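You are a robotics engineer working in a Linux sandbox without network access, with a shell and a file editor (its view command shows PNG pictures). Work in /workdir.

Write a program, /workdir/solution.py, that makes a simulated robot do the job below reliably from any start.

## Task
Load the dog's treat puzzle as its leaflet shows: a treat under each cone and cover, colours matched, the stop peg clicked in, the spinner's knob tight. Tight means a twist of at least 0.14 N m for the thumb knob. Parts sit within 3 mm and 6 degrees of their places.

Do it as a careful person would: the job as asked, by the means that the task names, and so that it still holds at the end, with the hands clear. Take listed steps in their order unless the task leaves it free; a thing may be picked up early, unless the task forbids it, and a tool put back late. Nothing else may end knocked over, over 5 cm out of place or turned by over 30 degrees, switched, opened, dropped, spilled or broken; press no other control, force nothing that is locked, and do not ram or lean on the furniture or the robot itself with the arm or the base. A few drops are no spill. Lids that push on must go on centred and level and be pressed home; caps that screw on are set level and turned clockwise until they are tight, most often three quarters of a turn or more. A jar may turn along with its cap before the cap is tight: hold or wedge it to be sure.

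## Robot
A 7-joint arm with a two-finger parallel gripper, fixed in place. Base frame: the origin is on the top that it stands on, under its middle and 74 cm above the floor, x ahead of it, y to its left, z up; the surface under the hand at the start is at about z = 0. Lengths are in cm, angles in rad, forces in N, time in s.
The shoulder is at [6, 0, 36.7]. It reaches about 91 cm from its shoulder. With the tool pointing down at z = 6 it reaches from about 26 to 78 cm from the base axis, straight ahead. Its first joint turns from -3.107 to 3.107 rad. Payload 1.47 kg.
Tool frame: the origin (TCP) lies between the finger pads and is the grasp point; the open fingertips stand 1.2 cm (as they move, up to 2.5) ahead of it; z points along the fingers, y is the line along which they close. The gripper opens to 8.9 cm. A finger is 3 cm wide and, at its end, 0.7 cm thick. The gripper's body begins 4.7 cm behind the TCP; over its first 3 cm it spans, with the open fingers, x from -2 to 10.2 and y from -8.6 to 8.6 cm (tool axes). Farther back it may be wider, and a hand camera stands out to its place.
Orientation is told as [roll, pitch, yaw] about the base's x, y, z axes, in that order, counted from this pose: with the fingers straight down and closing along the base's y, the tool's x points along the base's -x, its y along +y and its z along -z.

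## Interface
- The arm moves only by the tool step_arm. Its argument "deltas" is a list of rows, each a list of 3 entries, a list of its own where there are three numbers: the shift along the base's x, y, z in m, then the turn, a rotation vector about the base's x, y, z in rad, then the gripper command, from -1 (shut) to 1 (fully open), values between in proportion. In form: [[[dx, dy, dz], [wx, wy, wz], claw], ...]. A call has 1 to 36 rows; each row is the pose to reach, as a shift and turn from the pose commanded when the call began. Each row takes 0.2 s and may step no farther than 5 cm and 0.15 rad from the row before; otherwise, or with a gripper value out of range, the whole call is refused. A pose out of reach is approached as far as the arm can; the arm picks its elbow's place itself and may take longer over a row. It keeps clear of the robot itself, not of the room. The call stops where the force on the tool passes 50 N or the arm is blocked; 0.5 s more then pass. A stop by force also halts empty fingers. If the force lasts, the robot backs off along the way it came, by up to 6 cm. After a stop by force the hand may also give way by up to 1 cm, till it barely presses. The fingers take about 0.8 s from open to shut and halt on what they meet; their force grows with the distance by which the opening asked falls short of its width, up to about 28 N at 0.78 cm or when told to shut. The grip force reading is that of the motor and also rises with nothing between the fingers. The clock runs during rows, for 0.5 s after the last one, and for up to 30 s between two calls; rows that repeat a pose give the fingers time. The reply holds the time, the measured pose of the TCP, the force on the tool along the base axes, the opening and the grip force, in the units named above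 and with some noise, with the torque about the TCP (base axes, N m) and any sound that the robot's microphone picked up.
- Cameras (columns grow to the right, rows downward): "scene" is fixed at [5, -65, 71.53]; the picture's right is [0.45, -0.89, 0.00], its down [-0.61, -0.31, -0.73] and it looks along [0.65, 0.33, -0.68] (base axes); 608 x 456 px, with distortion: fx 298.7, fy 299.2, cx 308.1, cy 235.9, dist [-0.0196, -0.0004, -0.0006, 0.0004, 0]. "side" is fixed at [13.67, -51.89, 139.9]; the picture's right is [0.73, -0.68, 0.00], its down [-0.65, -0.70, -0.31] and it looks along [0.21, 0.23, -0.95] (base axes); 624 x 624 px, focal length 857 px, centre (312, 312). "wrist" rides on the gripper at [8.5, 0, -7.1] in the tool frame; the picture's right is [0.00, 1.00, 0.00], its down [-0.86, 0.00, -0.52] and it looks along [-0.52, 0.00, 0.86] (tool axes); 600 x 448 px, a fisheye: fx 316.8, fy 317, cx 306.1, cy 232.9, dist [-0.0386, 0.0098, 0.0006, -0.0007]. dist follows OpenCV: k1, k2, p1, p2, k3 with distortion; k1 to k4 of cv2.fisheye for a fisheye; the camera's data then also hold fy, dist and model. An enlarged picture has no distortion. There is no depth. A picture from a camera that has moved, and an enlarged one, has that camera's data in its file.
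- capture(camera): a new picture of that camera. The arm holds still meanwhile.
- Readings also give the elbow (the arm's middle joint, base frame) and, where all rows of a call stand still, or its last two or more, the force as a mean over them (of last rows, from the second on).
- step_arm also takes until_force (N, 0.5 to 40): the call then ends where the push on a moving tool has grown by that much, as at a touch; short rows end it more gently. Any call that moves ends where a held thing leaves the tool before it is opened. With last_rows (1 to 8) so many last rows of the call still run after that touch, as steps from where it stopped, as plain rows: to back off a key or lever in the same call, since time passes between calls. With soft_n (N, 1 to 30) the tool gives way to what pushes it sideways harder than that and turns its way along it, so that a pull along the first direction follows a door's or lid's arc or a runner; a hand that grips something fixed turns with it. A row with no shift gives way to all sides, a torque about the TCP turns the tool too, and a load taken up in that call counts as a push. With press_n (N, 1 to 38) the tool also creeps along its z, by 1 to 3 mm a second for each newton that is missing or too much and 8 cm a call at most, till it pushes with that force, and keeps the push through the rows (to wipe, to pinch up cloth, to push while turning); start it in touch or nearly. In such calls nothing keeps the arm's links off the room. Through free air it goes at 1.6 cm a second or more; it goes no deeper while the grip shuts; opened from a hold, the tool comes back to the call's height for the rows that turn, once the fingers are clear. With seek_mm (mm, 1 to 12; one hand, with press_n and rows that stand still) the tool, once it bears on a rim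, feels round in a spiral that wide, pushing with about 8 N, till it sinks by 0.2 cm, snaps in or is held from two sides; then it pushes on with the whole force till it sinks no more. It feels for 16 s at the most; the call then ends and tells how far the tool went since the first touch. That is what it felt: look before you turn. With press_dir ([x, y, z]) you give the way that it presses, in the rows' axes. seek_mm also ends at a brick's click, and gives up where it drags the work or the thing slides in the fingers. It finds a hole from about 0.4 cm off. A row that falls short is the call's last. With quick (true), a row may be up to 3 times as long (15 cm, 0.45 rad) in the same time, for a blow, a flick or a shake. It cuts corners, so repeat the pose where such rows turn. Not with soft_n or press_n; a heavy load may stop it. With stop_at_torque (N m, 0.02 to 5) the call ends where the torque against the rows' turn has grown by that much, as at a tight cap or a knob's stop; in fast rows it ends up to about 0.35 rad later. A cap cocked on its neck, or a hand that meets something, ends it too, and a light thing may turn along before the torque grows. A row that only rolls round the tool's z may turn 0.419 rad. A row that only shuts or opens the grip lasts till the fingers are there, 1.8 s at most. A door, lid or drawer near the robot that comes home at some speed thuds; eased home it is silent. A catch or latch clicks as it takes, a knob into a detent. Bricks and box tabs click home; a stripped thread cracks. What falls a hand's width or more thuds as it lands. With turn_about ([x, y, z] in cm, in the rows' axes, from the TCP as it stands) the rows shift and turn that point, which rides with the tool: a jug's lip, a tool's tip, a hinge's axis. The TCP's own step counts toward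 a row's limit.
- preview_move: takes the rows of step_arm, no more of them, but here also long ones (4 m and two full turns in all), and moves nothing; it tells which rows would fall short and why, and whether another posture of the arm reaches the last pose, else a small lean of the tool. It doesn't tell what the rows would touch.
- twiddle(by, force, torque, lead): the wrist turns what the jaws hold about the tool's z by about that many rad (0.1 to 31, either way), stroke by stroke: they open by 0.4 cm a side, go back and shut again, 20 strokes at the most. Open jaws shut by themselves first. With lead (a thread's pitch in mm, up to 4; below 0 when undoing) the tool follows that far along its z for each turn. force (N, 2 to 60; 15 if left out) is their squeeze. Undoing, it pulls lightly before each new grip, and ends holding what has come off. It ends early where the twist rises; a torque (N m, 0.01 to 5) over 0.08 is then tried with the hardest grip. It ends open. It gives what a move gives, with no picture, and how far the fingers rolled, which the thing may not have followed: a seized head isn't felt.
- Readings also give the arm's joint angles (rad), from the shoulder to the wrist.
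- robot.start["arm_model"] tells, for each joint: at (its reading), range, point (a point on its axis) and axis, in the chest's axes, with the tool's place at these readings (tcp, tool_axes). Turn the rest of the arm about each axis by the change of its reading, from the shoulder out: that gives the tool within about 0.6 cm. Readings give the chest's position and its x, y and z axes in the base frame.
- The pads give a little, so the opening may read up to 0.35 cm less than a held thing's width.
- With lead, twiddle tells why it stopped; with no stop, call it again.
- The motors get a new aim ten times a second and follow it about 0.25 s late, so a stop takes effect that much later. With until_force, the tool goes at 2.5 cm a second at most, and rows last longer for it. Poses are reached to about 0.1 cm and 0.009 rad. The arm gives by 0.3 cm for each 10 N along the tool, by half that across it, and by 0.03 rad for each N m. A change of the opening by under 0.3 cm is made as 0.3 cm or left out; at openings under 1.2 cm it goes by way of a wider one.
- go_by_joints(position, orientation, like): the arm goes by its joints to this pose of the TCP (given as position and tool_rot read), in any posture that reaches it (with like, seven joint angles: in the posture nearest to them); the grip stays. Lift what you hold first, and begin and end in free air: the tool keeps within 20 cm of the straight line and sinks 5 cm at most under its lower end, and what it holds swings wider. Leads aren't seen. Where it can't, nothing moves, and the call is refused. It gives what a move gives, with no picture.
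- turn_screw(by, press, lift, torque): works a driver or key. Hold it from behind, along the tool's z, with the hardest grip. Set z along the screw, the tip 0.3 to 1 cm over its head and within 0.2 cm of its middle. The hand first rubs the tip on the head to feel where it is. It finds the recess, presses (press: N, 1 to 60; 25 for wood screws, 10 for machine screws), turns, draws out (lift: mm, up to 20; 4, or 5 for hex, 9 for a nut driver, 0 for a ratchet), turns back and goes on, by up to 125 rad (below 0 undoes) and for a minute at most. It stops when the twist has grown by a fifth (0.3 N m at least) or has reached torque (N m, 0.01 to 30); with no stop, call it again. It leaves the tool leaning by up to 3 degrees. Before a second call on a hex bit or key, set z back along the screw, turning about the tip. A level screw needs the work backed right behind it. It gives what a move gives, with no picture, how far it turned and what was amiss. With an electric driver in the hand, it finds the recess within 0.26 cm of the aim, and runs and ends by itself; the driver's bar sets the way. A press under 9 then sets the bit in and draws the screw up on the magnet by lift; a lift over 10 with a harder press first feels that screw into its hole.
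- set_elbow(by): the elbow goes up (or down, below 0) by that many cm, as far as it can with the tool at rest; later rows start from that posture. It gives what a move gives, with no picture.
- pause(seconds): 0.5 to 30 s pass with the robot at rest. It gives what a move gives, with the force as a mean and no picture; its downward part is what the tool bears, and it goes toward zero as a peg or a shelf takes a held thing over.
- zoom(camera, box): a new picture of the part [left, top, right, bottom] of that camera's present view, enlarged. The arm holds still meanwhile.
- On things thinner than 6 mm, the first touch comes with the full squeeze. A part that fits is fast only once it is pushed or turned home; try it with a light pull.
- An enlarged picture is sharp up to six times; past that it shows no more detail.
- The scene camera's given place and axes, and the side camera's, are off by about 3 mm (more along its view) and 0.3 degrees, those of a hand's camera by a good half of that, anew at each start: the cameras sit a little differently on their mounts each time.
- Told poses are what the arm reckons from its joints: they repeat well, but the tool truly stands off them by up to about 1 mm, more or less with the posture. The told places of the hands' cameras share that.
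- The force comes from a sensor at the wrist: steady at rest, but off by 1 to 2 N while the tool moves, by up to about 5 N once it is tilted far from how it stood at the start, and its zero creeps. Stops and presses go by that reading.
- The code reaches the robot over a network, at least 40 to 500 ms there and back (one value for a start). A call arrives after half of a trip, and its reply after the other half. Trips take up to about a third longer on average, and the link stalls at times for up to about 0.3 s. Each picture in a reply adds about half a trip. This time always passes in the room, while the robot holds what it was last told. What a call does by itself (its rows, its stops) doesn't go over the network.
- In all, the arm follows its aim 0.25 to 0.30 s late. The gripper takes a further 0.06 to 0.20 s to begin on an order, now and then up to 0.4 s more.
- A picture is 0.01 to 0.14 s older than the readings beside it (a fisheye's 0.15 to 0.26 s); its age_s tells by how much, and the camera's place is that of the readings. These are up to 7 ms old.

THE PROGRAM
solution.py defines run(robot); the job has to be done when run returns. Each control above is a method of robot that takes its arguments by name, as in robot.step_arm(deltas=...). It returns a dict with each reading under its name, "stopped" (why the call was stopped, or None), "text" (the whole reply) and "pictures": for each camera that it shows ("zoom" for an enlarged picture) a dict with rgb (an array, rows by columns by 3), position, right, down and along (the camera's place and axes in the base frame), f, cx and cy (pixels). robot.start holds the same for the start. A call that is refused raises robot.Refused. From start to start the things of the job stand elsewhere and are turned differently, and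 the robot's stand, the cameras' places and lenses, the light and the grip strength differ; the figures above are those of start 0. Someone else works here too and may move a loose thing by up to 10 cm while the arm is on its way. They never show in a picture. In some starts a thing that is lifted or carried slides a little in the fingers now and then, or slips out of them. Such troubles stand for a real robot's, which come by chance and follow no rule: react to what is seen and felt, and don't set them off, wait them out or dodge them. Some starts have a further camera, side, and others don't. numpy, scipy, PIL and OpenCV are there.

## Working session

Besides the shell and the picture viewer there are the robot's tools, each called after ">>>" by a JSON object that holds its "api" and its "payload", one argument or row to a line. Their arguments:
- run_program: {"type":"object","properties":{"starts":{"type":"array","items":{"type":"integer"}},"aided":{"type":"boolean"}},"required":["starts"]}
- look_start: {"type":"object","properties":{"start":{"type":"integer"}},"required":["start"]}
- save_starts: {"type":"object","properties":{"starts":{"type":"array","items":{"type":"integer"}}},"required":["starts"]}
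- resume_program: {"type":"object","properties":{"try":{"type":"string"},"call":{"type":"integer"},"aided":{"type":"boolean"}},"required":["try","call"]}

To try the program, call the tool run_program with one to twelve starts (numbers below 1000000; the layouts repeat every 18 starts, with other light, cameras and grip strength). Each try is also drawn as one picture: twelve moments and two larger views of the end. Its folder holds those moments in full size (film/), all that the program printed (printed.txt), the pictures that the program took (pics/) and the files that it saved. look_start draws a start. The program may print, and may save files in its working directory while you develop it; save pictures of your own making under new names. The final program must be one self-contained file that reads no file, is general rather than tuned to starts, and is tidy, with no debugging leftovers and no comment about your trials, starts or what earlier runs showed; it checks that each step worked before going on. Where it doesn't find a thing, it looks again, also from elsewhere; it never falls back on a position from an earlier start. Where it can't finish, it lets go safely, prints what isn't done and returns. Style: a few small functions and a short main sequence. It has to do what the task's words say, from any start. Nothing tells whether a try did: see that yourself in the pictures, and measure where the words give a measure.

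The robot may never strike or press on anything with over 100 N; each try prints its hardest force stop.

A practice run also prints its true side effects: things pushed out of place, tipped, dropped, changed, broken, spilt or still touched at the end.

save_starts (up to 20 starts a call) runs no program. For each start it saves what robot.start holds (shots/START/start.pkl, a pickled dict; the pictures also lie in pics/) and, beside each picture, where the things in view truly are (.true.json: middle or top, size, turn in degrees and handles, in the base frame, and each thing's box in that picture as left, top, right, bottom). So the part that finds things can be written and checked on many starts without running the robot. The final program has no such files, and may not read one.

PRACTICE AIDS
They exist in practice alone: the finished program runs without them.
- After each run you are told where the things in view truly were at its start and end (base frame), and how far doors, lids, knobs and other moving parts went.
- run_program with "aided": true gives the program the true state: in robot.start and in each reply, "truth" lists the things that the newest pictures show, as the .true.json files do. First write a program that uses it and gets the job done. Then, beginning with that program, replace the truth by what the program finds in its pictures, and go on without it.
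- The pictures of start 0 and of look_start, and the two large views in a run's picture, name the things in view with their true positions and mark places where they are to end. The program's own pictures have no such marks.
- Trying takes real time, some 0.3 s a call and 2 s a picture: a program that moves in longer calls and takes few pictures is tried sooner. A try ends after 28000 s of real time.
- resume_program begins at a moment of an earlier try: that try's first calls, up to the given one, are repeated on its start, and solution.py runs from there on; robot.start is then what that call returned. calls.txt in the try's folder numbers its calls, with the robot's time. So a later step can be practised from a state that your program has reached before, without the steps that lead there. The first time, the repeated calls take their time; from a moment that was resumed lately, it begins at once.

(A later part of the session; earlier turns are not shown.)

```bash
cd /workdir; cat src/3_motion.py src/4_plan.py
```

```text
# ---------------------------------------------------------------- the arm

def tool_pose(point, heading, lean):
    """The tool pointing down with its camera towards `heading`, leaning so that the camera's side rises."""
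    return frame(*point, heading, -lean, np.pi)


def posture(pose):
    """A tool pose as the arm sees it: bearing, radius, height, the camera's heading from outward, pitch, roll."""
    x, y = pose[:2, 3] - SHOULDER[:2]
    roll, pitch, heading = Rotation.from_matrix(pose[:3, :3]).as_euler("xyz")
    bearing = np.arctan2(y, x)
    return np.array([bearing, np.hypot(x, y), pose[2, 3], wrap(heading - bearing), pitch, wrap(roll - np.pi)])


def pose_at(posture):
    bearing, radius, height, heading, pitch, roll = posture
    return frame(SHOULDER[0] + radius * np.cos(bearing), SHOULDER[1] + radius * np.sin(bearing), height,
                 heading + bearing, pitch, roll + np.pi)


def offset(start, pose):
    """The shift and the rotation vector from one pose to another, in the base's axes."""
    turn = pose[..., :3, :3] @ np.swapaxes(start[..., :3, :3], -1, -2)
    return pose[..., :3, 3] - start[..., :3, 3], Rotation.from_matrix(turn).as_rotvec()


def chain(joints):
    """The poses of the seven joints and of the tool, for rows of joint angles."""
    poses = [np.eye(4)]
    for link, axis, angles in zip(LINKS, JOINT_AXES, joints.T):
        step = np.tile(link, (len(angles), 1, 1))
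        step[:, :3, :3] = Rotation.from_rotvec(np.outer(angles, axis)).as_matrix()
        poses.append(poses[-1] @ step)
    return np.stack(poses[1:] + [poses[-1] @ TOOL_LINK], 1)


def drawn_to(joints, tools, rounds):
    """The joint angles that these turn into as the tool goes to these poses: the arm moves as little as it can."""
    for _ in range(rounds):
        links = chain(joints)
        axes = (links[:, :7, :3, :3] @ JOINT_AXES[:, :, None])[..., 0]
        effects = np.concatenate([np.cross(axes, links[:, 7:, :3, 3] - links[:, :7, :3, 3]) / 100, axes], -1)
        shift, turn = offset(links[:, 7], tools)
        wanted = np.hstack([shift / 100, turn])[..., None]
        steps = (effects @ np.linalg.solve(effects.swapaxes(1, 2) @ effects + 2e-4 * np.eye(6), wanted))[..., 0]
        joints = joints + steps / np.maximum(2 * abs(steps).max(1, keepdims=True), 1)
    return joints


def easy_joints(tools):
    """Joint angles for these tool poses with the elbow up and the wrist as straight as may be."""
    seeds = [[bearing, 0.3, 0, 2.2, 0, 0.5 + pitch * np.cos(heading), -heading]
             for bearing, _, _, heading, pitch, _ in map(posture, tools)]
    return drawn_to(np.array(seeds), tools, 8)


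def trace(joints, ways):
    """The joint angles along several ways that begin at these angles."""
    path = [np.tile(joints, (len(ways), 1))]
    for row in range(max(map(len, ways))):
        path.append(drawn_to(path[-1], np.array([way[min(row, len(way) - 1)] for way in ways]), 2))
    return [angles[1:len(way) + 1] for way, angles in zip(ways, np.swapaxes(path, 0, 1))]


def leeway(joints, tools):
    """How far these angles are from the joints' ends; 0 where they don't give these tool poses."""
    shift, turn = offset(chain(joints)[:, 7], tools)
    reached = np.linalg.norm(shift, axis=1) + 10 * np.linalg.norm(turn, axis=1) < 0.5
    return reached * np.minimum(joints - JOINT_ENDS[0], JOINT_ENDS[1] - joints).min(1)


def sweep(postures):
    """Poses a row apart on the way through these postures."""
    poses = []
    for start, end in zip(postures, postures[1:]):
        change = end - start
        length = np.linalg.norm(change[:3] * [max(start[1], end[1]), 1, 1])
        turn = np.linalg.norm([change[0] + change[3], change[4], change[5]])
        rows = int(np.ceil(max(length / 3, turn / 0.12)))
        poses += [pose_at(start + change * (k + 1) / rows) for k in range(rows)]
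    return poses


class Hand:
    """The robot's tool, with its latest readings."""

    def __init__(self, robot):
        self.robot = robot
        self.claw = 1.0
        self.mount = np.eye(4)
        self.heard = ""
        self.unloaded = np.zeros(3)
        self.read(robot.start)

    def read(self, reply):
        self.reply = reply
        self.heard += str(reply.get("heard", ""))
        self.pose = frame(*reply["position"], *reply["tool_rot"][::-1]) @ np.diag([-1.0, 1, -1, 1])
        self.gap = reply["finger_gap"]
        self.posture = posture(self.pose)
        self.joints = np.array(reply["joint angles"])
        wound = self.joints[4] + self.joints[6]
        self.posture[3] = wrap(self.posture[3] + wound) - wound
        return reply

    def rows(self, poses):
        offsets = (offset(self.pose, pose) for pose in poses)
        return [[(shift / 100).tolist(), turn.tolist(), self.claw] for shift, turn in offsets]

    def follow(self, poses, **options):
        """Go through these poses; tells whether that ran to its end."""
        size = 36 if np.linalg.norm(offset(self.pose, poses[min(len(poses) - 1, 20)])[1]) < 1.2 else 22
        if self.read(self.robot.step_arm(deltas=self.rows(poses[:size]), **options))["stopped"]:
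            return False
        return len(poses) <= size or (self.at(poses[size - 1], 1.0) and self.follow(poses[size:], **options))

    def at(self, pose, slack):
        shift, turn = offset(self.pose, pose)
        return np.linalg.norm(shift) < slack and np.linalg.norm(turn) < slack / 10

    def straight(self, goal, step=1.5, **options):
        """Go in a straight line; tells whether the tool got there."""
        shift, turn = offset(self.pose, goal)
        rows = int(max(np.linalg.norm(shift) / step, np.linalg.norm(turn) / 0.1)) + 1
        turned = [twist([0, 0, 0, *turn * k / rows])[:3, :3] @ self.pose[:3, :3] for k in range(1, rows + 1)]
        poses = [shifted(self.pose, shift * k / rows) for k in range(1, rows + 1)]
        for pose, axes in zip(poses, turned):
            pose[:3, :3] = axes
        return self.follow(poses + [goal], **options) and self.at(goal, 0.4)

    def weigh(self):
        """Note the force that is read while nothing touches."""
        self.unloaded = np.array(self.reply["contact_force"])

    def borne(self):
        """The force with which the tool is held up."""
        return self.reply["contact_force"][2] - self.unloaded[2]

    def push(self, force, over=None):
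        """Take a step towards pushing down with this force: over that pose, or else with no force sideways."""
        shift = (self.reply["contact_force"] - self.unloaded - [0, 0, force]) * [0.03, 0.03, 0.04]
        if over is not None:
            shift[:2] = over[:2, 3] - self.pose[:2, 3]
        self.follow([shifted(self.pose, np.clip(shift, -0.4, 0.4) * k / 3) for k in (1, 2, 3, 3, 3)])

    def settle(self):
        """Push down lightly and give way sideways until the tool is at rest, then ease off; gives its height at rest."""
        for _ in range(12):
            self.push(6)
            if np.linalg.norm(self.reply["contact_force"] - self.unloaded - [0, 0, 6]) < 1.2:
                break
        height = self.pose[2, 3]
        self.push(2)
        return height

    def pull(self, goal):
        """Rise to a pose, unless something holds the tool back; tells whether it got there."""
        return self.straight(goal, 0.4, until_force=7 + np.clip(self.borne(), 0, 20))

    def press_home(self, lowest, over=None):
        """Push harder and harder until a snap is heard or the tool is down at that height; then ease off."""
        for force in (*range(6, 48, 3), 47, 47):
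            if "snap" not in self.heard and self.pose[2, 3] > lowest:
                self.push(force, over)
        for _ in range(12):
            if self.borne() > 4:
                self.push(max(self.borne() - 8, 1), over)

    def swing(self, pose, joints):
        """Go to a pose by the joints. The tool swings about meanwhile."""
        angles = Rotation.from_matrix(pose[:3, :3] * [-1, 1, -1]).as_euler("xyz")
        self.read(self.robot.go_by_joints(position=pose[:3, 3].tolist(), orientation=angles.tolist(), like=joints.tolist()))

    def set_gap(self, gap):
        self.claw = float(np.clip(2 * gap / FULL_GAP - 1, -1, 1))
        self.follow([self.pose])

    def look(self):
        return self.view(self.robot.capture(camera="wrist"))

    def view(self, reply):
        view = View(reply["pictures"]["wrist"])
        view.pose = view.told @ self.mount
        return view.without(hand_bodies(self.pose, self.gap))


# ---------------------------------------------------------------- planning

LEANS = np.radians([0, 8, -8, 15, -15, 22, -22, 30, -30, 37, 44, 50, 56])
OPEN, LET_GO = 1.5, 0.8  # how much wider than a part the fingers stand to come to it, and to leave it
APPROACH, LIFT = 7.0, 3.5
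HEIGHTS = (0, 7, 8.5, 10, 11.5, 13, 15, 18, 24, 31, 38)  # at which the tool may travel
HOLDS = [(0.5, 0, 0.9), (0.5, 0, 0.5), (0.5, 0.7, 0.6), (0.5, -0.7, 0.6),  # on a fallen part: how far up its axis,
         (1.0, 0, 0.6), (1.0, 0, 0.3)]  # and how far the fingertips stand aside and beyond that point
RESTS = [(11.5, -4.5), (9.5, -1.0), (3.0, 1.0), (12.5, 8.0)]  # flat places on the board


def hand_balls(gap):
    """The hand as balls in the tool frame: centres, and radii that hold a safety margin."""
    boxes = zip(finger_boxes(gap) + PALM_BOXES + [CAMERA_BOX], [0, 0.1, 0.4, 0.6] * 2 + [0.8] * 4)
    balls = [(point, margin) for box, margin in boxes for point in box_points(box, 0.75 + 1.5 * margin)]
    return np.array([point for point, _ in balls]), np.array([margin for _, margin in balls])


def grip_on(kind, heading, lean):
    """The tool's pose on a part, in the part's frame. A leaning hand holds with its fingers' lower corners."""
    aside = min(0.9, 1.5 * abs(lean))
    corner = kind.grip_height - min(0.35, 1.4 * abs(lean))
    height = corner + (1.5 - aside) * np.sin(abs(lean)) + 0.6 * np.cos(lean)
    return tool_pose((0, 0, height), heading, lean) @ frame(np.sign(lean) * aside, 0, 0.6 - tip_reach(kind.width))


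def backed(poses, distance):
    """Tool poses drawn back from a grip, between straight up and along the fingers."""
    poses = np.array(poses)
    poses[..., :3, 3] += distance * unit([0, 0, 1] - poses[..., :3, 2])
    return poses


class Scene:
    """What is known to stand on the table."""

    def __init__(self):
        self.board = self.leaflet = None
        self.loose = []
        self.fitted = []  # things in their places, with poses in the board's frame
        self.homes = []  # points of the table on which parts stood at first

    def things(self):
        return self.loose + [Thing(thing.kind, self.board @ thing.pose) for thing in self.fitted]

    def bodies(self, solids):
        return [apply(self.board, solid.points) for solid in solids]

    def lacks(self, kind):
        return sum(thing.kind is kind for thing in self.loose + self.fitted) < kind.count

    def floor(self, kind, point):
        """The height at which a part stands at this point: on the table, on the board or in a well."""
        spot = apply(inv(self.board), point)[0] * [1, 1, 0]
        if kind is TREAT and np.linalg.norm(spot[:2] - WELLS, axis=1).min() < 1.2:
            return WELL_FLOOR
        return BOARD_TOP if SLAB.distance(spot + [0, 0, 1]) < 0 else 0.0

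    def add(self, new):
        """Take note of a loose thing, unless a better sighting speaks against it."""
        twins = [thing for thing in self.loose + self.fitted if thing.kind is new.kind and new.kind.count == 1]
        rivals = twins + [thing for thing in self.loose if apart(thing.pose, new.pose) < 2.2]
        if all(thing.quality <= new.quality and thing not in self.fitted for thing in rivals):
            self.loose = [thing for thing in self.loose if thing not in rivals] + [new]

    def obstacles(self):
        """Poses with their solids, and a margin to keep from them."""
        found = [(np.eye(4), STAND, 0.5)]
        if self.leaflet is not None:
            found += [(self.leaflet @ EASEL_SLOPE, [EASEL_SOLID], 0.3), (self.leaflet, [WALL], 0)]
        elif self.board is not None:
            found.append((self.board, BACKYARD, 0))
        if self.board is not None:
            found.append((self.board, BOARD_SOLIDS, 0))
        return found + [(thing.pose, thing.kind.solids, 0.2) for thing in self.things()]

    def clearances(self, centres, radii, skip=None):
        """For each set of balls, its distances from the table and from every obstacle, as far as they are small."""
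        found = [(centres[..., 2] - radii).min(1)]
        for pose, solids, margin in self.obstacles():
            if skip is None or pose is not skip.pose:
                local = apply(inv(pose), centres)
                corners, border = np.vstack([solid.points for solid in solids]), radii[:, None] + 4
                near = np.all((local > corners.min(0) - border) & (local < corners.max(0) + border), -1)
                distances = np.full(near.shape, np.inf)
                distances[near] = np.min([solid.distance(local[near]) for solid in solids], axis=0)
                found.append((distances - radii).min(1) - margin)
        return np.array(found)

    def room(self, poses, joints, gap, skip=None, load=None):
        """The clearances of the hand, its load and the forearm at these tool poses and joint angles."""
        points, radii = hand_balls(gap)
        if load:
            points = np.vstack([points, apply(load.pose, load.kind.points[::3])])
            radii = np.pad(radii, (0, len(points) - len(radii)))
        links = chain(joints)
        arm = [apply(poses, [[0, 0, -23]]), apply(links[:, 4], [[0, 0, -back] for back in (0, 9, 18)]), links[:, 3:4, :3, 3]]
        return self.clearances(np.concatenate([apply(poses, points), *arm], 1), np.append(radii, [6, 6.5, 5.5, 6, 8]), skip)

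    def costs(self, poses, gap, skip=None, least=0.1):
        """How awkward each tool pose is; infinite where it is out of reach or nearer than `least` to something."""
        poses = np.array(poses)
        joints = easy_joints(poses)
        play = leeway(joints, poses)
        bent_back = np.maximum(0.3 - joints[:, 5], 0) * np.linalg.norm(poses[:, :2, 2], axis=1)  # there the wrist may flip
        costs = joints ** 2 @ [0, 0, 0.4, 0, 0.3, 0, 0.15] + 6 * bent_back + 12 * np.maximum(0.5 - play, 0) ** 2
        reached = play > 0.22
        costs[~reached] = np.inf
        if reached.any():
            room = self.room(poses[reached], joints[reached], gap, skip)
            costs[reached] += np.where(room.min(0) < least, np.inf, (np.maximum(1.3 - room[1:], 0) ** 2).sum(0))
        return costs

    def pick_costs(self, tools, thing):
        """The cost of coming to a thing with each of these tool poses."""
        stages = [(APPROACH, OPEN), (LIFT, OPEN), (0, OPEN), (0, 0)]
        return sum(self.costs(backed(tools, back), thing.kind.width + slack, thing) for back, slack in stages) / 2.5

    def place_costs(self, places, grip, thing):
        """The cost of letting go of a thing at each of these poses, with the tool at `grip` on it."""
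        drops = places[:, 2, 3] - places[:, 2, 3].min()
        return self.costs(places @ grip, thing.kind.width + LET_GO, thing) + 1.5 * drops

    def grasp(self, thing, places, steepest=np.inf, headings=None):
        """The best tool pose on a standing thing from which it can be brought to one of these poses, or None."""
        kind, best, least = thing.kind, None, np.inf
        for lean in LEANS[abs(LEANS) <= steepest]:
            for heading in headings or kind.twists:
                grip, cost = grip_on(kind, heading, lean), 6 * abs(lean) + abs(np.sin(2 * heading))
                if cost < least:
                    tools = thing.pose @ kind.turns @ grip
                    picks = cost + self.pick_costs(tools, thing)
                    cost = picks.min() + (self.place_costs(places, grip, thing).min() if picks.min() < least else 0)
                    if cost < least:
                        best, least = tools[picks.argmin()], cost
        return best

    def any_grasp(self, thing):
        """A tool pose on a thing, however it lies, from which it can be put down nearest to upright, or None."""
        kind = thing.kind
        leans = np.radians(np.arange(-180, 180, 7.5))
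        holds = list(product(kind.twists, HOLDS))
        grips = np.array([[tool_pose((0, 0, kind.grip_height + up), heading, lean) @ frame(aside, 0, depth - tip_reach(kind.width))
                           for heading, (up, aside, depth) in holds] for lean in leans])
        tools = thing.pose @ kind.turns[:, None, None] @ grips
        slope, downward = abs(tools[..., 2, 1]), -tools[..., 2, 2]
        unturned = np.maximum(np.maximum(leans - 1.1, -leans - 0.4), 0)[:, None]
        costs = 8 * unturned + 2 * np.arccos(np.clip(downward, -1, 1)) + 5 * slope + [0.3 * HOLDS.index(hold) for _, hold in holds]
        usable = (slope < slope.min() + 0.15) & (downward > 0.5)
        tools, costs = tools[usable], costs[usable]
        for batch in np.array_split(costs.argsort(), len(costs) // 200 + 1):
            totals = costs[batch] + self.pick_costs(tools[batch], thing)
            if totals.min() < np.inf:
                return tools[batch[totals.argmin()]]
        return None

    def rest(self, load):
        """A tool pose at which to put the load down on a free and handy place, as near to upright as may be."""
        spots = np.vstack([apply(self.board, [[*spot, BOARD_TOP] for spot in RESTS]), *self.homes])
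        upright = np.arctan2(load.pose[0, 2], -load.pose[2, 2])
        gap = load.kind.width + LET_GO
        tools, costs = [], []
        for lean in np.unique(np.clip(upright, -np.arange(0.1, 1.4, 0.12), np.arange(0.1, 1.4, 0.12))):
            tool = tool_pose((0, 0, 0), 0, lean)
            part, fingers = Thing(load.kind, tool @ load.pose), apply(tool, hand_balls(gap)[0])
            lowest = min(np.vstack(part.bodies())[:, 2].min(), fingers[:, 2].min() - 0.25)
            tool = shifted(tool, -np.append(part.middle()[:2], lowest))
            for spot in spots:
                bearing, radius = posture(frame(*spot))[:2]
                for heading in np.arange(-1.8, 1.9, 0.6):
                    tools.append(frame(*spot, bearing + heading) @ tool)
                    costs.append(10 * tilt_of(part.pose) * (1 + spot[2] / 10) + max(0, 28 - radius, radius - 64))
        tools = np.array(tools)
        points = apply(tools @ load.pose, load.kind.points[::3])
        points[..., 2] = BOARD_TOP + 0.8
        free = self.clearances(points, np.zeros(points.shape[1]))[1:].min(0)
        costs = np.where(free > 0.7, costs + np.maximum(3 - free, 0) + self.costs(tools, gap), np.inf)
        if costs.min() == np.inf:
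            raise Trouble(f"there is no place to put the {load.kind.name} down")
        return tools[costs.argmin()]

    def touch_pose(self, point, stances, stroke=(0, 0, 0)):
        """A tool pose that sets the shut fingertips on a point, best side by side along `stroke`, or None.
        A stance is a lean, and how far the tips' middle then stands aside."""
        tools, costs = [], []
        for (lean, aside), turn in product(stances, np.arange(24) * np.pi / 12):
            tools.append(tool_pose(point, np.arctan2(stroke[1], stroke[0]) + turn, lean) @ frame(aside, 0, -tip_reach(0)))
            costs.append(30 * abs(lean) + 5 * abs(tools[-1][:3, 0] @ stroke))
        skip = Thing(None, self.board) if 0 < self.floor(TREAT, point) < BOARD_TOP else None  # they may enter a well
        costs = np.array(costs) + self.costs(tools, 0, skip) + self.costs([raised(tool, 4) for tool in tools], 0)
        return tools[costs.argmin()] if costs.min() < np.inf else None

    def ways_out(self, thing):
        """Level directions from a thing, those that lead to the most room and into easy reach first; with some
        chance in it, so that a way that failed isn't kept to."""
        middle, angles = thing.middle(), np.arange(12) * np.pi / 6
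        ways = np.column_stack([np.cos(angles), np.sin(angles), 0 * angles])
        probes = [*middle[:2], self.floor(PEG, middle) + 0.5] + 3 * ways[:, None] + 2.5 * ways
        free = self.clearances(probes.reshape(-1, 1, 3), np.zeros(1), thing).min(0).reshape(12, 12) > 0.3
        radii = np.linalg.norm((middle + 3 * ways - SHOULDER)[:, :2], axis=1)
        return ways[np.argsort(0.02 * abs(radii - 45) - free.mean(1) + np.random.uniform(0, 0.35, 12))]

    def viewpoint(self, point, distance, gap, heading, best_lean):
        """A tool pose that shows this point from that far or farther, best with this lean and this heading from outward."""
        bearing = np.arctan2(point[1], point[0] - SHOULDER[0])
        turns, leans = np.array(list(product(np.linspace(-2.4, 2.4, 13), np.radians([-10, 0, 15, 30, 45, 60])))).T
        tools = [tool_pose((0, 0, 0), bearing + turn, lean) for turn, lean in zip(turns, leans)]
        for far in (distance, distance + 10, distance + 20):
            poses = [shifted(tool, point - apply(tool @ CAMERA, [0, 0, far])[0]) for tool in tools]
            costs = self.costs(poses, gap, least=2.0)
            costs += 8 * abs(leans - best_lean) if heading is None else 3 * abs(leans - best_lean) + 2 * abs(turns - heading)
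            if costs.min() < np.inf:
                return poses[costs.argmin()]
        return pose_at([np.clip(bearing, -1.5, 1.5), 42, 33, 0, -0.5, 0])

    def route(self, hand, goal, load=None, wound=np.inf):
        """Poses from the hand to a tool pose, or None: the lowest way that is roomy, or else the roomiest. No joint
        may come to its end on it. `wound` bounds the arm's roll at the goal, and every joint's turn in four rows."""
        start, end, tips = hand.posture, posture(goal), np.array([hand.pose, goal])
        outs = (0, 4) if min(start[1], end[1]) < 28 else (0,)  # a step away from the stand before rising
        ways = []
        for out, height, radii in product(outs, HEIGHTS, ((0, 100), (28, 64), (38, 55), (50, 55))):
            ends = np.array([start] * 4 + [end] * 4)
            ends[1:7, 1] += out * (ends[1:7, 1] < 28)
            ends[2:6, 2] = np.maximum(ends[2:6, 2], height)
            ends[3:5, 1] = np.clip(ends[3:5, 1], *radii)
            ways.append(np.array(sweep(ends) + [goal] * 2))
        least = min(0.12, leeway(hand.joints[None], tips[:1])[0] - 0.02)
        roomiest, most = None, -np.inf
        for poses, joints in zip(ways, trace(hand.joints, ways)):
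            steady = max(4 * abs(np.diff(joints, axis=0)).max(), *abs(joints[-1, [2, 4]])) < wound
            if steady and leeway(joints, poses).min() > max(least, 0):
                room = self.room(poses, joints, hand.gap, load=load).min(0)
                at_tips = self.room(tips, np.array([hand.joints, joints[-1]]), hand.gap, load=load).min(0)
                away = np.linalg.norm(poses[:, None, :3, 3] - tips[:, :3, 3], axis=-1)
                spare = (room - np.minimum((at_tips - 0.1 + 0.15 * away).min(1), 1.5)).min()
                if spare > 0:
                    return list(poses)
                if spare > most + 0.1 and room.min() > min(0.2, at_tips.min() - 0.4):
                    roomiest, most = list(poses), spare
        return roomiest
```

```bash
cd /workdir; cat src/1_shapes.py; cat src/dbg.py src/x_drop.py; cat tools/rs.sh tools/lg.sh
```

```text
"""Load the dog's treat puzzle in the leaflet's order: treats, covers, stop peg, cones, spinner, knob.

Lengths are in cm and angles in rad. A pose is a 4 x 4 matrix; a part's origin is the middle of its foot.
Things are found by fitting their outlines to the edges in the hand camera's pictures.
"""
from contextlib import suppress
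from copy import copy
from dataclasses import dataclass, field
from itertools import product

import cv2
import numpy as np
from scipy.ndimage import gaussian_filter1d
from scipy.optimize import least_squares
from scipy.spatial.transform import Rotation


class Trouble(Exception):
    """A step did not work."""


# ---------------------------------------------------------------- poses

def frame(x=0.0, y=0.0, z=0.0, yaw=0.0, pitch=0.0, roll=0.0):
    pose = np.eye(4)
    pose[:3, :3] = Rotation.from_euler("xyz", [roll, pitch, yaw]).as_matrix()
    pose[:3, 3] = x, y, z
    return pose


def twist(delta):
    """The pose given by a shift and a rotation vector."""
    pose = np.eye(4)
    pose[:3, :3] = cv2.Rodrigues(np.array(delta[3:], float))[0]
    pose[:3, 3] = delta[:3]
    return pose


def apply(pose, points):
    return np.asarray(points) @ np.swapaxes(pose[..., :3, :3], -1, -2) + pose[..., None, :3, 3]


def shifted(pose, shift):
    return twist([*shift, 0, 0, 0]) @ pose


def raised(pose, height):
    return shifted(pose, (0, 0, height))


def apart(a, b):
    """The level distance between two poses."""
    return np.linalg.norm(a[:2, 3] - b[:2, 3])


def yaw_of(pose):
    return np.arctan2(pose[1, 0], pose[0, 0])


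def tilt_of(pose):
    return np.arccos(np.clip(pose[2, 2], -1, 1))


def wrap(angle, period=2 * np.pi):
    return (angle + period / 2) % period - period / 2


def unit(vectors):
    return vectors / np.linalg.norm(vectors, axis=-1, keepdims=True)


inv = np.linalg.inv


# ---------------------------------------------------------------- shapes

class Solid:
    """A convex body: a rectangle of half sizes `core` at `at`, padded by a radius at each (radius, height)."""

    def __init__(self, profile, at=(0, 0), core=(0, 0)):
        self.at, self.core = np.array(at, float), np.array(core, float)
        self.radius = max(radius for radius, _ in profile)
        self.low, self.high = profile[0][1], profile[-1][1]
        angles = (np.arange(32) + 0.5) * np.pi / 16
        rim = np.column_stack([np.cos(angles), np.sin(angles)])
        self.points = np.unique(np.vstack([
            np.column_stack([self.at + np.sign(rim) * self.core + radius * rim, np.full(len(rim), height)])
            for radius, height in profile]), axis=0)

    def distance(self, points):
        outside = abs(points[..., :2] - self.at) - self.core
        level = np.linalg.norm(np.maximum(outside, 0), axis=-1) + np.minimum(outside.max(-1), 0) - self.radius
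        upright = np.maximum(self.low - points[..., 2], points[..., 2] - self.high)
        return np.hypot(np.maximum(level, 0), np.maximum(upright, 0)) + np.minimum(np.maximum(level, upright), 0)


def block(half, low, high, at=(0, 0), corner=0.0):
    return Solid([(corner, low), (corner, high)], at, np.subtract(half, corner))


@dataclass(eq=False)
class Kind:
    name: str
    colour: str
    solids: list
    width: float  # between the pads
    grip_height: float  # of the fingertips over the part's foot
    twists: tuple = (0.0,)  # the hand's headings on the part that give a sound grip
    symmetry: int = 24  # the number of turns that leave the part the same
    squeeze: float = 1.0  # how far under its width the fingers are told to close
    tilts: tuple = (0.0, np.pi / 2, np.pi)  # at which it can come to rest
    count: int = 1
    slack: tuple = (0.4, 0.4, 0.06)  # by which it may seem off its place: along the board's x and y, and in its turn
    points: np.ndarray = field(init=False)

    def __post_init__(self):
        self.points = np.vstack([solid.points for solid in self.solids])
        self.height = self.points[:, 2].max()
        self.model = {self.colour: self.solids}
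        self.turns = np.array([frame(yaw=2 * np.pi * k / self.symmetry) for k in range(self.symmetry)])


SURE = 2.0  # the quality of a close sighting


@dataclass(eq=False)
class Thing:
    kind: Kind
    pose: np.ndarray
    quality: float = 0.0  # of the sighting that placed it

    def bodies(self):
        return [apply(self.pose, solid.points) for solid in self.kind.solids]

    def middle(self):
        return apply(self.pose, [0, 0, self.kind.height / 2])[0]


def cover(colour):
    solids = [block((2.72, 2.52), 0.3, 0.6, corner=0.45), block((1.08, 1.08), 0.6, 3.35, corner=0.15)]
    return Kind(f"{colour} cover", colour, solids, 2.2, 1.9, (0.0, np.pi / 2), 2, tilts=(0.0, 2.1, np.pi),
                slack=(0.22, 0.6, 0.15))


def cone(colour):
    solids = [Solid([(2.3, 0), (2.3, 1.05), (1.1, 2.2)]), Solid([(1.1, 2.2), (1.1, 3.6)]),
              Solid([(1.1, 3.6), (1.42, 4.0), (1.42, 4.55), (0.9, 5.2)])]
    return Kind(f"{colour} cone", colour, solids, 2.8, 3.2, tilts=(0.0, 1.82))


TREAT = Kind("treat", "brown", [Solid([(1.24, 0), (1.24, 1.4), (1.05, 1.6)])], 2.5, 0.65,
             squeeze=0.3, tilts=(0.0, np.pi / 2), count=5)
COVERS = [cover("yellow"), cover("green")]
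PEG = Kind("stop peg", "black", [Solid([(1.0, 0), (1.0, 1.2)]), Solid([(1.35, 1.2), (1.35, 2.9), (1.05, 3.2)])],
           2.7, 1.7)
CONES = [cone("purple"), cone("blue"), cone("red")]
BONE = Kind("spinner", "white",
            [block((4.6, 0.92), 0, 1.6), Solid([(1.52, 0), (1.52, 1.6)])]
            + [Solid([(1.15, 0), (1.15, 1.45), (1.0, 1.6)], (x, y)) for x in (-4.6, 4.6) for y in (-0.95, 0.95)],
            3.0, 0.6, (0.0, 0.17, -0.17, 0.32, -0.32), 2, tilts=(0.0,))
KNOB = Kind("thumb knob", "orange", [Solid([(1.1, 0), (1.1, 1.2)]), Solid([(1.58, 1.2), (1.58, 2.6), (1.4, 2.8)])],
            3.2, 1.4)
KINDS = [TREAT, *COVERS, PEG, *CONES, BONE, KNOB]

# The board, in its own frame: x runs along the covers' channel towards its mouth, the rings lie at +y.
BOARD_TOP, WELL_FLOOR, PEG_FLOOR = 2.72, 0.9, 1.52
CHANNEL_Y = -6.2
RINGS = {"purple": (-7.0, 1.2), "blue": (-2.5, 6.8), "red": (-11.5, 6.8)}
SLOTS = {"yellow": (-11.5, CHANNEL_Y), "green": (-3.5, CHANNEL_Y)}
WELLS = [*SLOTS.values(), *RINGS.values()]
MOUTH = (7.3, CHANNEL_Y)
PEG_HOLE = (5.2, CHANNEL_Y)
POST, POST_SHOULDER, POST_TOP = (8.5, 4.5), 4.4, 5.6
SLAB = block((16.05, 11.05), 0.1, BOARD_TOP, corner=2.2)
RAILS = [block((9.4, 0.85), BOARD_TOP, 4.1, (-5.6, CHANNEL_Y + side)) for side in (-2.75, 2.75)]
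RAILS.append(block((0.4, 3.6), BOARD_TOP, 4.1, (-14.7, CHANNEL_Y)))
RING_SOLIDS = {colour: [Solid([(2.75, BOARD_TOP), (2.75, 3.45), (2.65, 3.56)], at)] for colour, at in RINGS.items()}
PATCHES = {colour: [block((2.7, 0.6), 4.11, 4.11, (x, -9.05))] for colour, (x, _) in SLOTS.items()}
BOARD_MODEL = {"wood": [SLAB], **RING_SOLIDS, **PATCHES}
BOARD_SOLIDS = [SLAB, *RAILS, *sum(RING_SOLIDS.values(), []), Solid([(0.7, BOARD_TOP), (0.7, POST_TOP)], POST)]

# The leaflet leans back on its easel, from its foot at -y to its head.
LEAFLET_HALF, LEAFLET_FOOT, LEAFLET_HEAD = 21.0, np.array([-9.65, 0.0]), np.array([5.3, 26.5])
LEAFLET_FACE = np.array([[x, *edge] for x in (-LEAFLET_HALF, LEAFLET_HALF) for edge in (LEAFLET_FOOT, LEAFLET_HEAD)])
EASEL = np.vstack([LEAFLET_FACE, [[-LEAFLET_HALF, 9.65, 0], [LEAFLET_HALF, 9.65, 0]]])
EASEL_SLOPE = frame(0, *LEAFLET_FOOT, roll=-np.arctan2(*(LEAFLET_HEAD - LEAFLET_FOOT)))
EASEL_SOLID = block((LEAFLET_HALF + 0.1, 9), -10, 30.6, (0, 9))  # in the sloping frame
WALL = block((30, 10), 0, 100, (0, 21))
BACKYARD = [block((45, 20), 0, 27, (0, 31)), block((60, 10), 0, 100, (0, 42))]  # where both may be, in the board's frame

# The robot.
SHOULDER = np.array([6.0, 0.0, 36.7])
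STAND = [block((13.8, 17.2), 7.0, 10.0, (0.2, 4.0)), Solid([(12.0, 0), (12.0, 7.0)]),
         Solid([(6.5, 10), (6.5, 42)], SHOULDER[:2])]
LINKS = [frame(*SHOULDER), frame(), frame(0, 0, 29.3), frame(5.25), frame(-7.75, 0, 34.25), frame(), frame(-7.6, 0, 9.7)]
TOOL_LINK = frame(0, 0, 15, np.pi)
JOINT_AXES = np.eye(3)[[2, 1, 2, 1, 2, 1, 2]]
JOINT_ENDS = np.array([[-3.05, -2.0, -3.05, 0.6, -3.05, -1.65, -3.05], [3.05, 2.05, 3.05, 3.27, 3.05, 3.1, 3.05]])
FULL_GAP = 8.9


def tip_reach(gap):
    """How far the fingertips stand ahead of the TCP."""
    return np.interp(gap, [0, 1.8, 2.7, 3.6, 4.5, 6.7, 8.9], [2.4, 2.5, 2.49, 2.44, 2.33, 1.91, 1.22])


def finger_boxes(gap):
    """The fingers and their links as boxes (x, y and z range) in the tool frame."""
    tip, inner = tip_reach(gap), gap / 2
    boxes = [((-1.5, 1.5), (inner, inner + 0.7), (tip - 1.6, tip)),
             ((-1.5, 1.5), (inner, inner + 1.1), (tip - 3.6, tip - 1.6)),
             ((-1.5, 1.5), (inner + 0.3, inner + 2.4), (tip - 5.6, tip - 3.2)),
             ((-1.3, 1.3), (inner + 0.6, 5.8 + gap / 3), (tip - 9.0, tip - 5.0))]
    return boxes + [(x, (-y[1], -y[0]), z) for x, y, z in boxes]


PALM_BOXES = [((-2.7, 2.7), (-5.3, 5.3), (-9.0, -4.7)), ((-3.7, 3.7), (-5.3, 5.3), (-19.0, -9.0)),
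              ((-5.7, -3.0), (-2.5, 2.5), (-13.0, -8.3))]
CAMERA_BOX = ((6.8, 10.8), (-1.6, 1.6), (-10.5, -6.0))
CAMERA = twist([8.5, 0, -7.1, 0, 0, 0]) @ frame(pitch=-0.5435) @ frame(yaw=np.pi / 2)


def box_points(box, spacing):
    """Points on a box's faces."""
    axes = [np.linspace(low, high, int(np.ceil((high - low) / spacing)) + 1) for low, high in box]
    points = np.stack(np.meshgrid(*axes), -1).reshape(-1, 3)
    return points[((points == points.min(0)) | (points == points.max(0))).any(1)]


# ================================================================ development only
import functools, pickle, time, traceback
np.set_printoptions(precision=2, suppress=True, linewidth=200)
NAME={'treat':'liver treat','cover':'sliding cover','peg':'stop peg','cone':'wooden cone','spinner':'bone spinner','knob':'thumb knob'}
DBG=dict(n=0,calls=-1,W=None,T=None,log=open('log.txt','w'),q=open('q.txt','w'))
def log(*a): print(f"[{DBG['calls']}]",*a,file=DBG['log'],flush=True)
_print=print
def print(*a,**k):
    if 'file' not in k: _print(f"[{DBG['calls']}] !!!",*a,file=DBG['log'],flush=True)
    _print(*a,**k)
def _truth(name,pose):
    T=[t for t in (DBG['T'] or []) if t['name']==name]
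    return min(T,key=lambda t:np.hypot(*(pose[:2,3]-t['centre'][:2])),default=None)
def _vs(kind,pose):
    t=_truth(NAME[kind.name.split()[-1]],pose)
    if t is None: return ''
    c=apply(pose,[0,0,kind.height/2])[0]
    return f" err {c-t['centre']}"+(f" yaw {np.degrees(wrap(yaw_of(pose)-np.radians(t['yaw']),np.pi)):.1f}" if kind.symmetry==2 else '')+(f" TILT {t['tilt']}" if t['tilt']>1 else '')
def _board(pose):
    t=_truth('puzzle board',pose)
    return '' if t is None else f" err {pose[:2,3]-t['centre'][:2]} {np.degrees(wrap(yaw_of(pose)-np.radians(t['yaw']))):.1f}"
def _wrap(cls,name,after):
    if not hasattr(cls,name): return
    f=getattr(cls,name)
    @functools.wraps(f)
    def g(self,*a,**k):
        pre=self.load.pose.copy() if getattr(self,'load',None) else None
        DBG['fits']=[]
        try: r=f(self,*a,**k)
        except Trouble as e:
            if not getattr(e,'seen',0): log(f"{name} TROUBLE {e} {_fits()}")
            e.seen=1; raise
        m=after(self,r,a,pre)
        if m: log(f"{name}: {m}")
        return r
    setattr(cls,name,g)
_fit=fit
def fit(*a,**k):
    r=_fit(*a,**k); DBG.setdefault('fits',[]).append(r); return r
def _fits(): return ''.join(f'(n{r.hits} s{r.share:.2f} e{r.error:.3f})' for r in DBG.get('fits',[])[-3:])
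_read=Hand.read
def _r(self,reply):
    DBG['calls']+=1
    extra=[l.split(';')[0] for l in reply['text'].split('\n') if l.split(':')[0] not in ('time','position','tool_rot','contact_force','moment','finger_gap','grasp_force','joint angles','elbow','chest position','chest axes','mean force','stops so far',"joints allow a turn about the tool's z of") and not l.startswith(('stops so far','hardest press')) and not reply.get('pictures')]
    if extra: log("  >",' | '.join(extra).replace('the force on the tool changed by as much as was asked','touch')[:300],'F',reply['contact_force'],'M',reply['moment'],'gap',reply['finger_gap'])
    r=_read(self,reply); _print(DBG['calls'],reply['time'],*np.round(self.posture,2),*reply['joint angles'],*reply['elbow'],file=DBG['q'],flush=True); return r
Hand.read=_r
_view=Hand.view
def _v(self,reply):
    if reply is not self.robot.start: DBG['calls']+=1
    DBG['T']=reply.get('truth'); return _view(self,reply)
Hand.view=_v
_look=Hand.look
def _l(self):
    v=_look(self); W=DBG['W']; s=W.scene
    pickle.dump(dict(picture={k:x for k,x in v.picture.items()},tool=self.pose,gap=self.gap,mount=self.mount,truth=DBG['T'],board=s.board,leaflet=s.leaflet,
        loose=[(KINDS.index(t.kind),t.pose) for t in s.loose],fitted=[(KINDS.index(t.kind),t.pose) for t in s.fitted],load=W.load and (KINDS.index(W.load.kind),W.load.pose)),open(f"v{DBG['calls']:03d}.pkl",'wb'))
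    return v
Hand.look=_l
_init=Worker.__init__
def _i(self,robot): DBG['W']=self; _init(self,robot)
Worker.__init__=_i
def _d(a,b):
    return f"{b[:3,3]-a[:3,3]} {np.degrees(Rotation.from_matrix(b[:3,:3]@a[:3,:3].T).as_rotvec())}"
def _result(s,goal):
    t=_truth(NAME[goal.kind.name.split()[-1]],s.scene.board@goal.pose); b=_truth('puzzle board',s.scene.board)
    if t is None or b is None: return f'{goal.kind.name} no truth'
    B=frame(*b['centre'][:2],0,np.radians(b['yaw'])); d=apply(inv(B),t['centre'])[0]-goal.pose[:3,3]-[0,0,goal.kind.height/2]
    yaw=wrap(t['yaw']-b['yaw'],180)*(goal.kind.symmetry==2)
    return f"RESULT {goal.kind.name} {d} yaw {yaw:.0f} tilt {t['tilt']} t={s.hand.reply['time']}"+(' BAD' if np.linalg.norm(d)>.3 or abs(yaw)>4 or t['tilt']>4 else '')
_wrap(Worker,'survey',lambda s,r,a,p:f"mount {_d(np.eye(4),s.hand.mount)} board{_board(s.scene.board)} leaflet {s.scene.leaflet[:2,3]} {np.degrees(yaw_of(s.scene.leaflet)):.0f}\n"+'\n'.join(f"    {t.kind.name} {t.pose[:2,3]} {t.quality:.1f}{_vs(t.kind,t.pose)}" for t in s.scene.loose))
_wrap(Worker,'measure',lambda s,r,a,p:f"{a[1].kind.name} {'MISSING' if r is None else ''} {_fits()}{_vs(a[1].kind,a[1].pose if r is None else r)}")
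_wrap(Worker,'check_board',lambda s,r,a,p:f"{r} {_fits()}{_board(s.scene.board)}")
_wrap(Worker,'touch',lambda s,r,a,p:f"{r:.2f} F {np.array(s.hand.reply['contact_force'])-s.hand.unloaded} psi {posture(a[0])[3]:.1f} lean {-np.degrees(posture(a[0])[4]):.0f}")
_wrap(Worker,'grip',lambda s,r,a,p:f"{a[0].kind.name} {r} gap {s.hand.gap} f {s.hand.reply['grasp_force']} r{posture(a[1])[1]:.0f} psi {posture(a[1])[3]:.1f} lean {-np.degrees(posture(a[1])[4]):.0f} t={s.hand.reply['time']}")
_wrap(Worker,'lower',lambda s,r,a,p:f"{r:.2f} (tool z {a[0][2,3]:.1f})")
_wrap(Worker,'confirm',lambda s,r,a,p:f'seen {(inv(s.scene.board@a[0].pose)@r)[:2,3]} '+_result(s,a[0]))
_wrap(Worker,'inspect',lambda s,r,a,p:f"{a[0].name} at {a[1][:2]} {_fits()} known "+' ; '.join(f"{t.middle()} q{t.quality:.1f} tilt {np.degrees(tilt_of(t.pose)):.0f}{_vs(t.kind,t.pose)}" for t in s.scene.loose if t.kind is a[0])+f" truth {[(t['centre'],t['tilt']) for t in DBG['T'] or [] if t['name']==NAME[a[0].name.split()[-1]] and np.hypot(*(a[1][:2]-t['centre'][:2]))<15]}")
_wrap(Worker,'shove',lambda s,r,a,p:f'SHOVE {a[0].kind.name} {a[0].middle()} to {s.hand.pose[:3,3]}')
_wrap(Worker,'review',lambda s,r,a,p:f'REVIEW left {[g.kind.name for _,g in steps_left(s)][:3]}')
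_wrap(Worker,'poke',lambda s,r,a,p:r and f'POKE from {a[0]} by {a[1]} ended {s.hand.pose[:2,3]-a[0][:2]}')
_wrap(Worker,'put_aside',lambda s,r,a,p:f'ASIDE {s.hand.posture}')
_wrap(Worker,'insert',lambda s,r,a,p:f'IN at {s.hand.pose[:3,3]-a[0][:3,3]}')
_wrap(Hand,'push',lambda s,r,a,p:f"{a[0]:.0f} at {s.pose[:3,3]} F {s.reply['contact_force']}")
_wrap(Worker,'regroup',lambda s,r,a,p:f"unflip for {posture(a[0])} {'LOADED' if s.load else ''} q {s.hand.joints}")
_follow=Hand.follow
def _f(self,poses,**o):
    q0=self.joints; t0=self.reply['time']; q=trace(q0,[poses])[0]; r=_follow(self,poses,**o); m=leeway(q,np.array(poses)).min()
    if r and len(poses)>1 and 'press_n' not in o and (abs(q[-1]-self.joints).max()>.15 or m<.05): log(f'ODD joints: leeway {m:.2f} step {abs(np.diff(q,axis=0)).max():.2f} rows {len(poses)} took {self.reply["time"]-t0:.1f} r {self.posture[1]:.0f} from {q0} expected {q[-1]} got {self.joints}')
    return r
Hand.follow=_f
_run=run
def run(robot):
    t=time.process_time()
    try: _run(robot)
    except Exception: print(traceback.format_exc())
    log(f'cpu {time.process_time()-t:.0f}')

# fault injection: every part is dropped once, over its goal or on the way
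_seed=None
def _rng(w):
    global _seed
    if _seed is None: _seed=np.random.default_rng(int(abs(w.robot.start['position'][0]*100+w.robot.start['joint angles'][0]*1000))+SALT)
    return _seed
DROPPED=set(); SALT=1; SHARE=0.45
_bring=Worker.bring
def _drop(w,why):
    h=w.hand; k=w.load.kind; log(f'INJECT {why} {k.name} at {apply(inv(w.scene.board),(h.pose@w.load.pose)[:3,3])[0]}')
    h.set_gap(k.width+0.7); h.set_gap(k.width-k.squeeze); w.feel_load()
def _b(self,places,hover):
    step=len(self.scene.fitted); rng=_rng(self); h=self.hand
    first=step not in DROPPED; DROPPED.add(step); mode=rng.random() if first and rng.random()<(SHARE if step>4 else SHARE/2) else None
    if mode is not None and mode<.4:
        costs=self.scene.place_costs(self.scene.board@places,inv(self.load.pose),self.load)
        way=self.scene.route(h,raised(self.scene.board@places[costs.argmin()]@inv(self.load.pose),hover),self.load)
        if way: h.follow(way[:max(2,int(len(way)*rng.uniform(.45,.95)))]); _drop(self,'way')
    tool=_bring(self,places,hover)
    if mode is not None and tool is not None:
        h.straight(shifted(h.pose,[*rng.normal(0,.35,2),-rng.uniform(0,1.2)])); _drop(self,'goal')
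    return tool
Worker.bring=_b
_review=Worker.review
def _rv(self):
    if len(self.scene.fitted)==len(STEPS) and 'end' not in DROPPED:
        DROPPED.add('end'); rng=_rng(self); B=self.scene.board; e=rng.choice([-1,1]); sg=rng.choice([-1,1]); log('INJECT knock')
        way=sg*B[:3,1]; self.poke(apply(B@frame(*POST,BOARD_TOP),[4.6*e,0,.9])[0]-3.3*way,rng.uniform(1.1,3.5)*way)
        if rng.random()<.5: self.poke(apply(B,[-3.5-2.3,CHANNEL_Y,5.0])[0],rng.uniform(1,2)*B[:3,0])
    _review(self)
Worker.review=_rv
#!/bin/bash
# rs.sh RUN : compact results
for d in /workdir/runs/*$1*; do echo "== $(basename $d)"; grep -E "RESULT|touch:|!!!|MISSING|False|heard|left the|INJECT|TROUBLE|unflip|ODD|leant|limit|blocked|inspect|ASIDE|REVIEW|POKE|IN at|SHOVE|twist" $d/log.txt | sed -E 's/confirm: //; s/RESULT //; s/ yaw -?0 / /; s/tilt 0 //; s/ t=[0-9.]+//; s/ +/ /g; s/ M \[.*//' | cut -c1-${W:-150} | head -${N:-60}; done
#!/bin/bash
# lg.sh RUN_startS [from [to]] : full log between calls
awk -v a=${2:-0} -v b=${3:-9999} '{ if (match($0,/^\[[0-9-]+\]/)) n=substr($0,2,RLENGTH-2)+0; if (n>=a && n<=b) print }' /workdir/runs/*$1/log.txt | grep -v "> stopped in row .*: touch" | cut -c1-200
```

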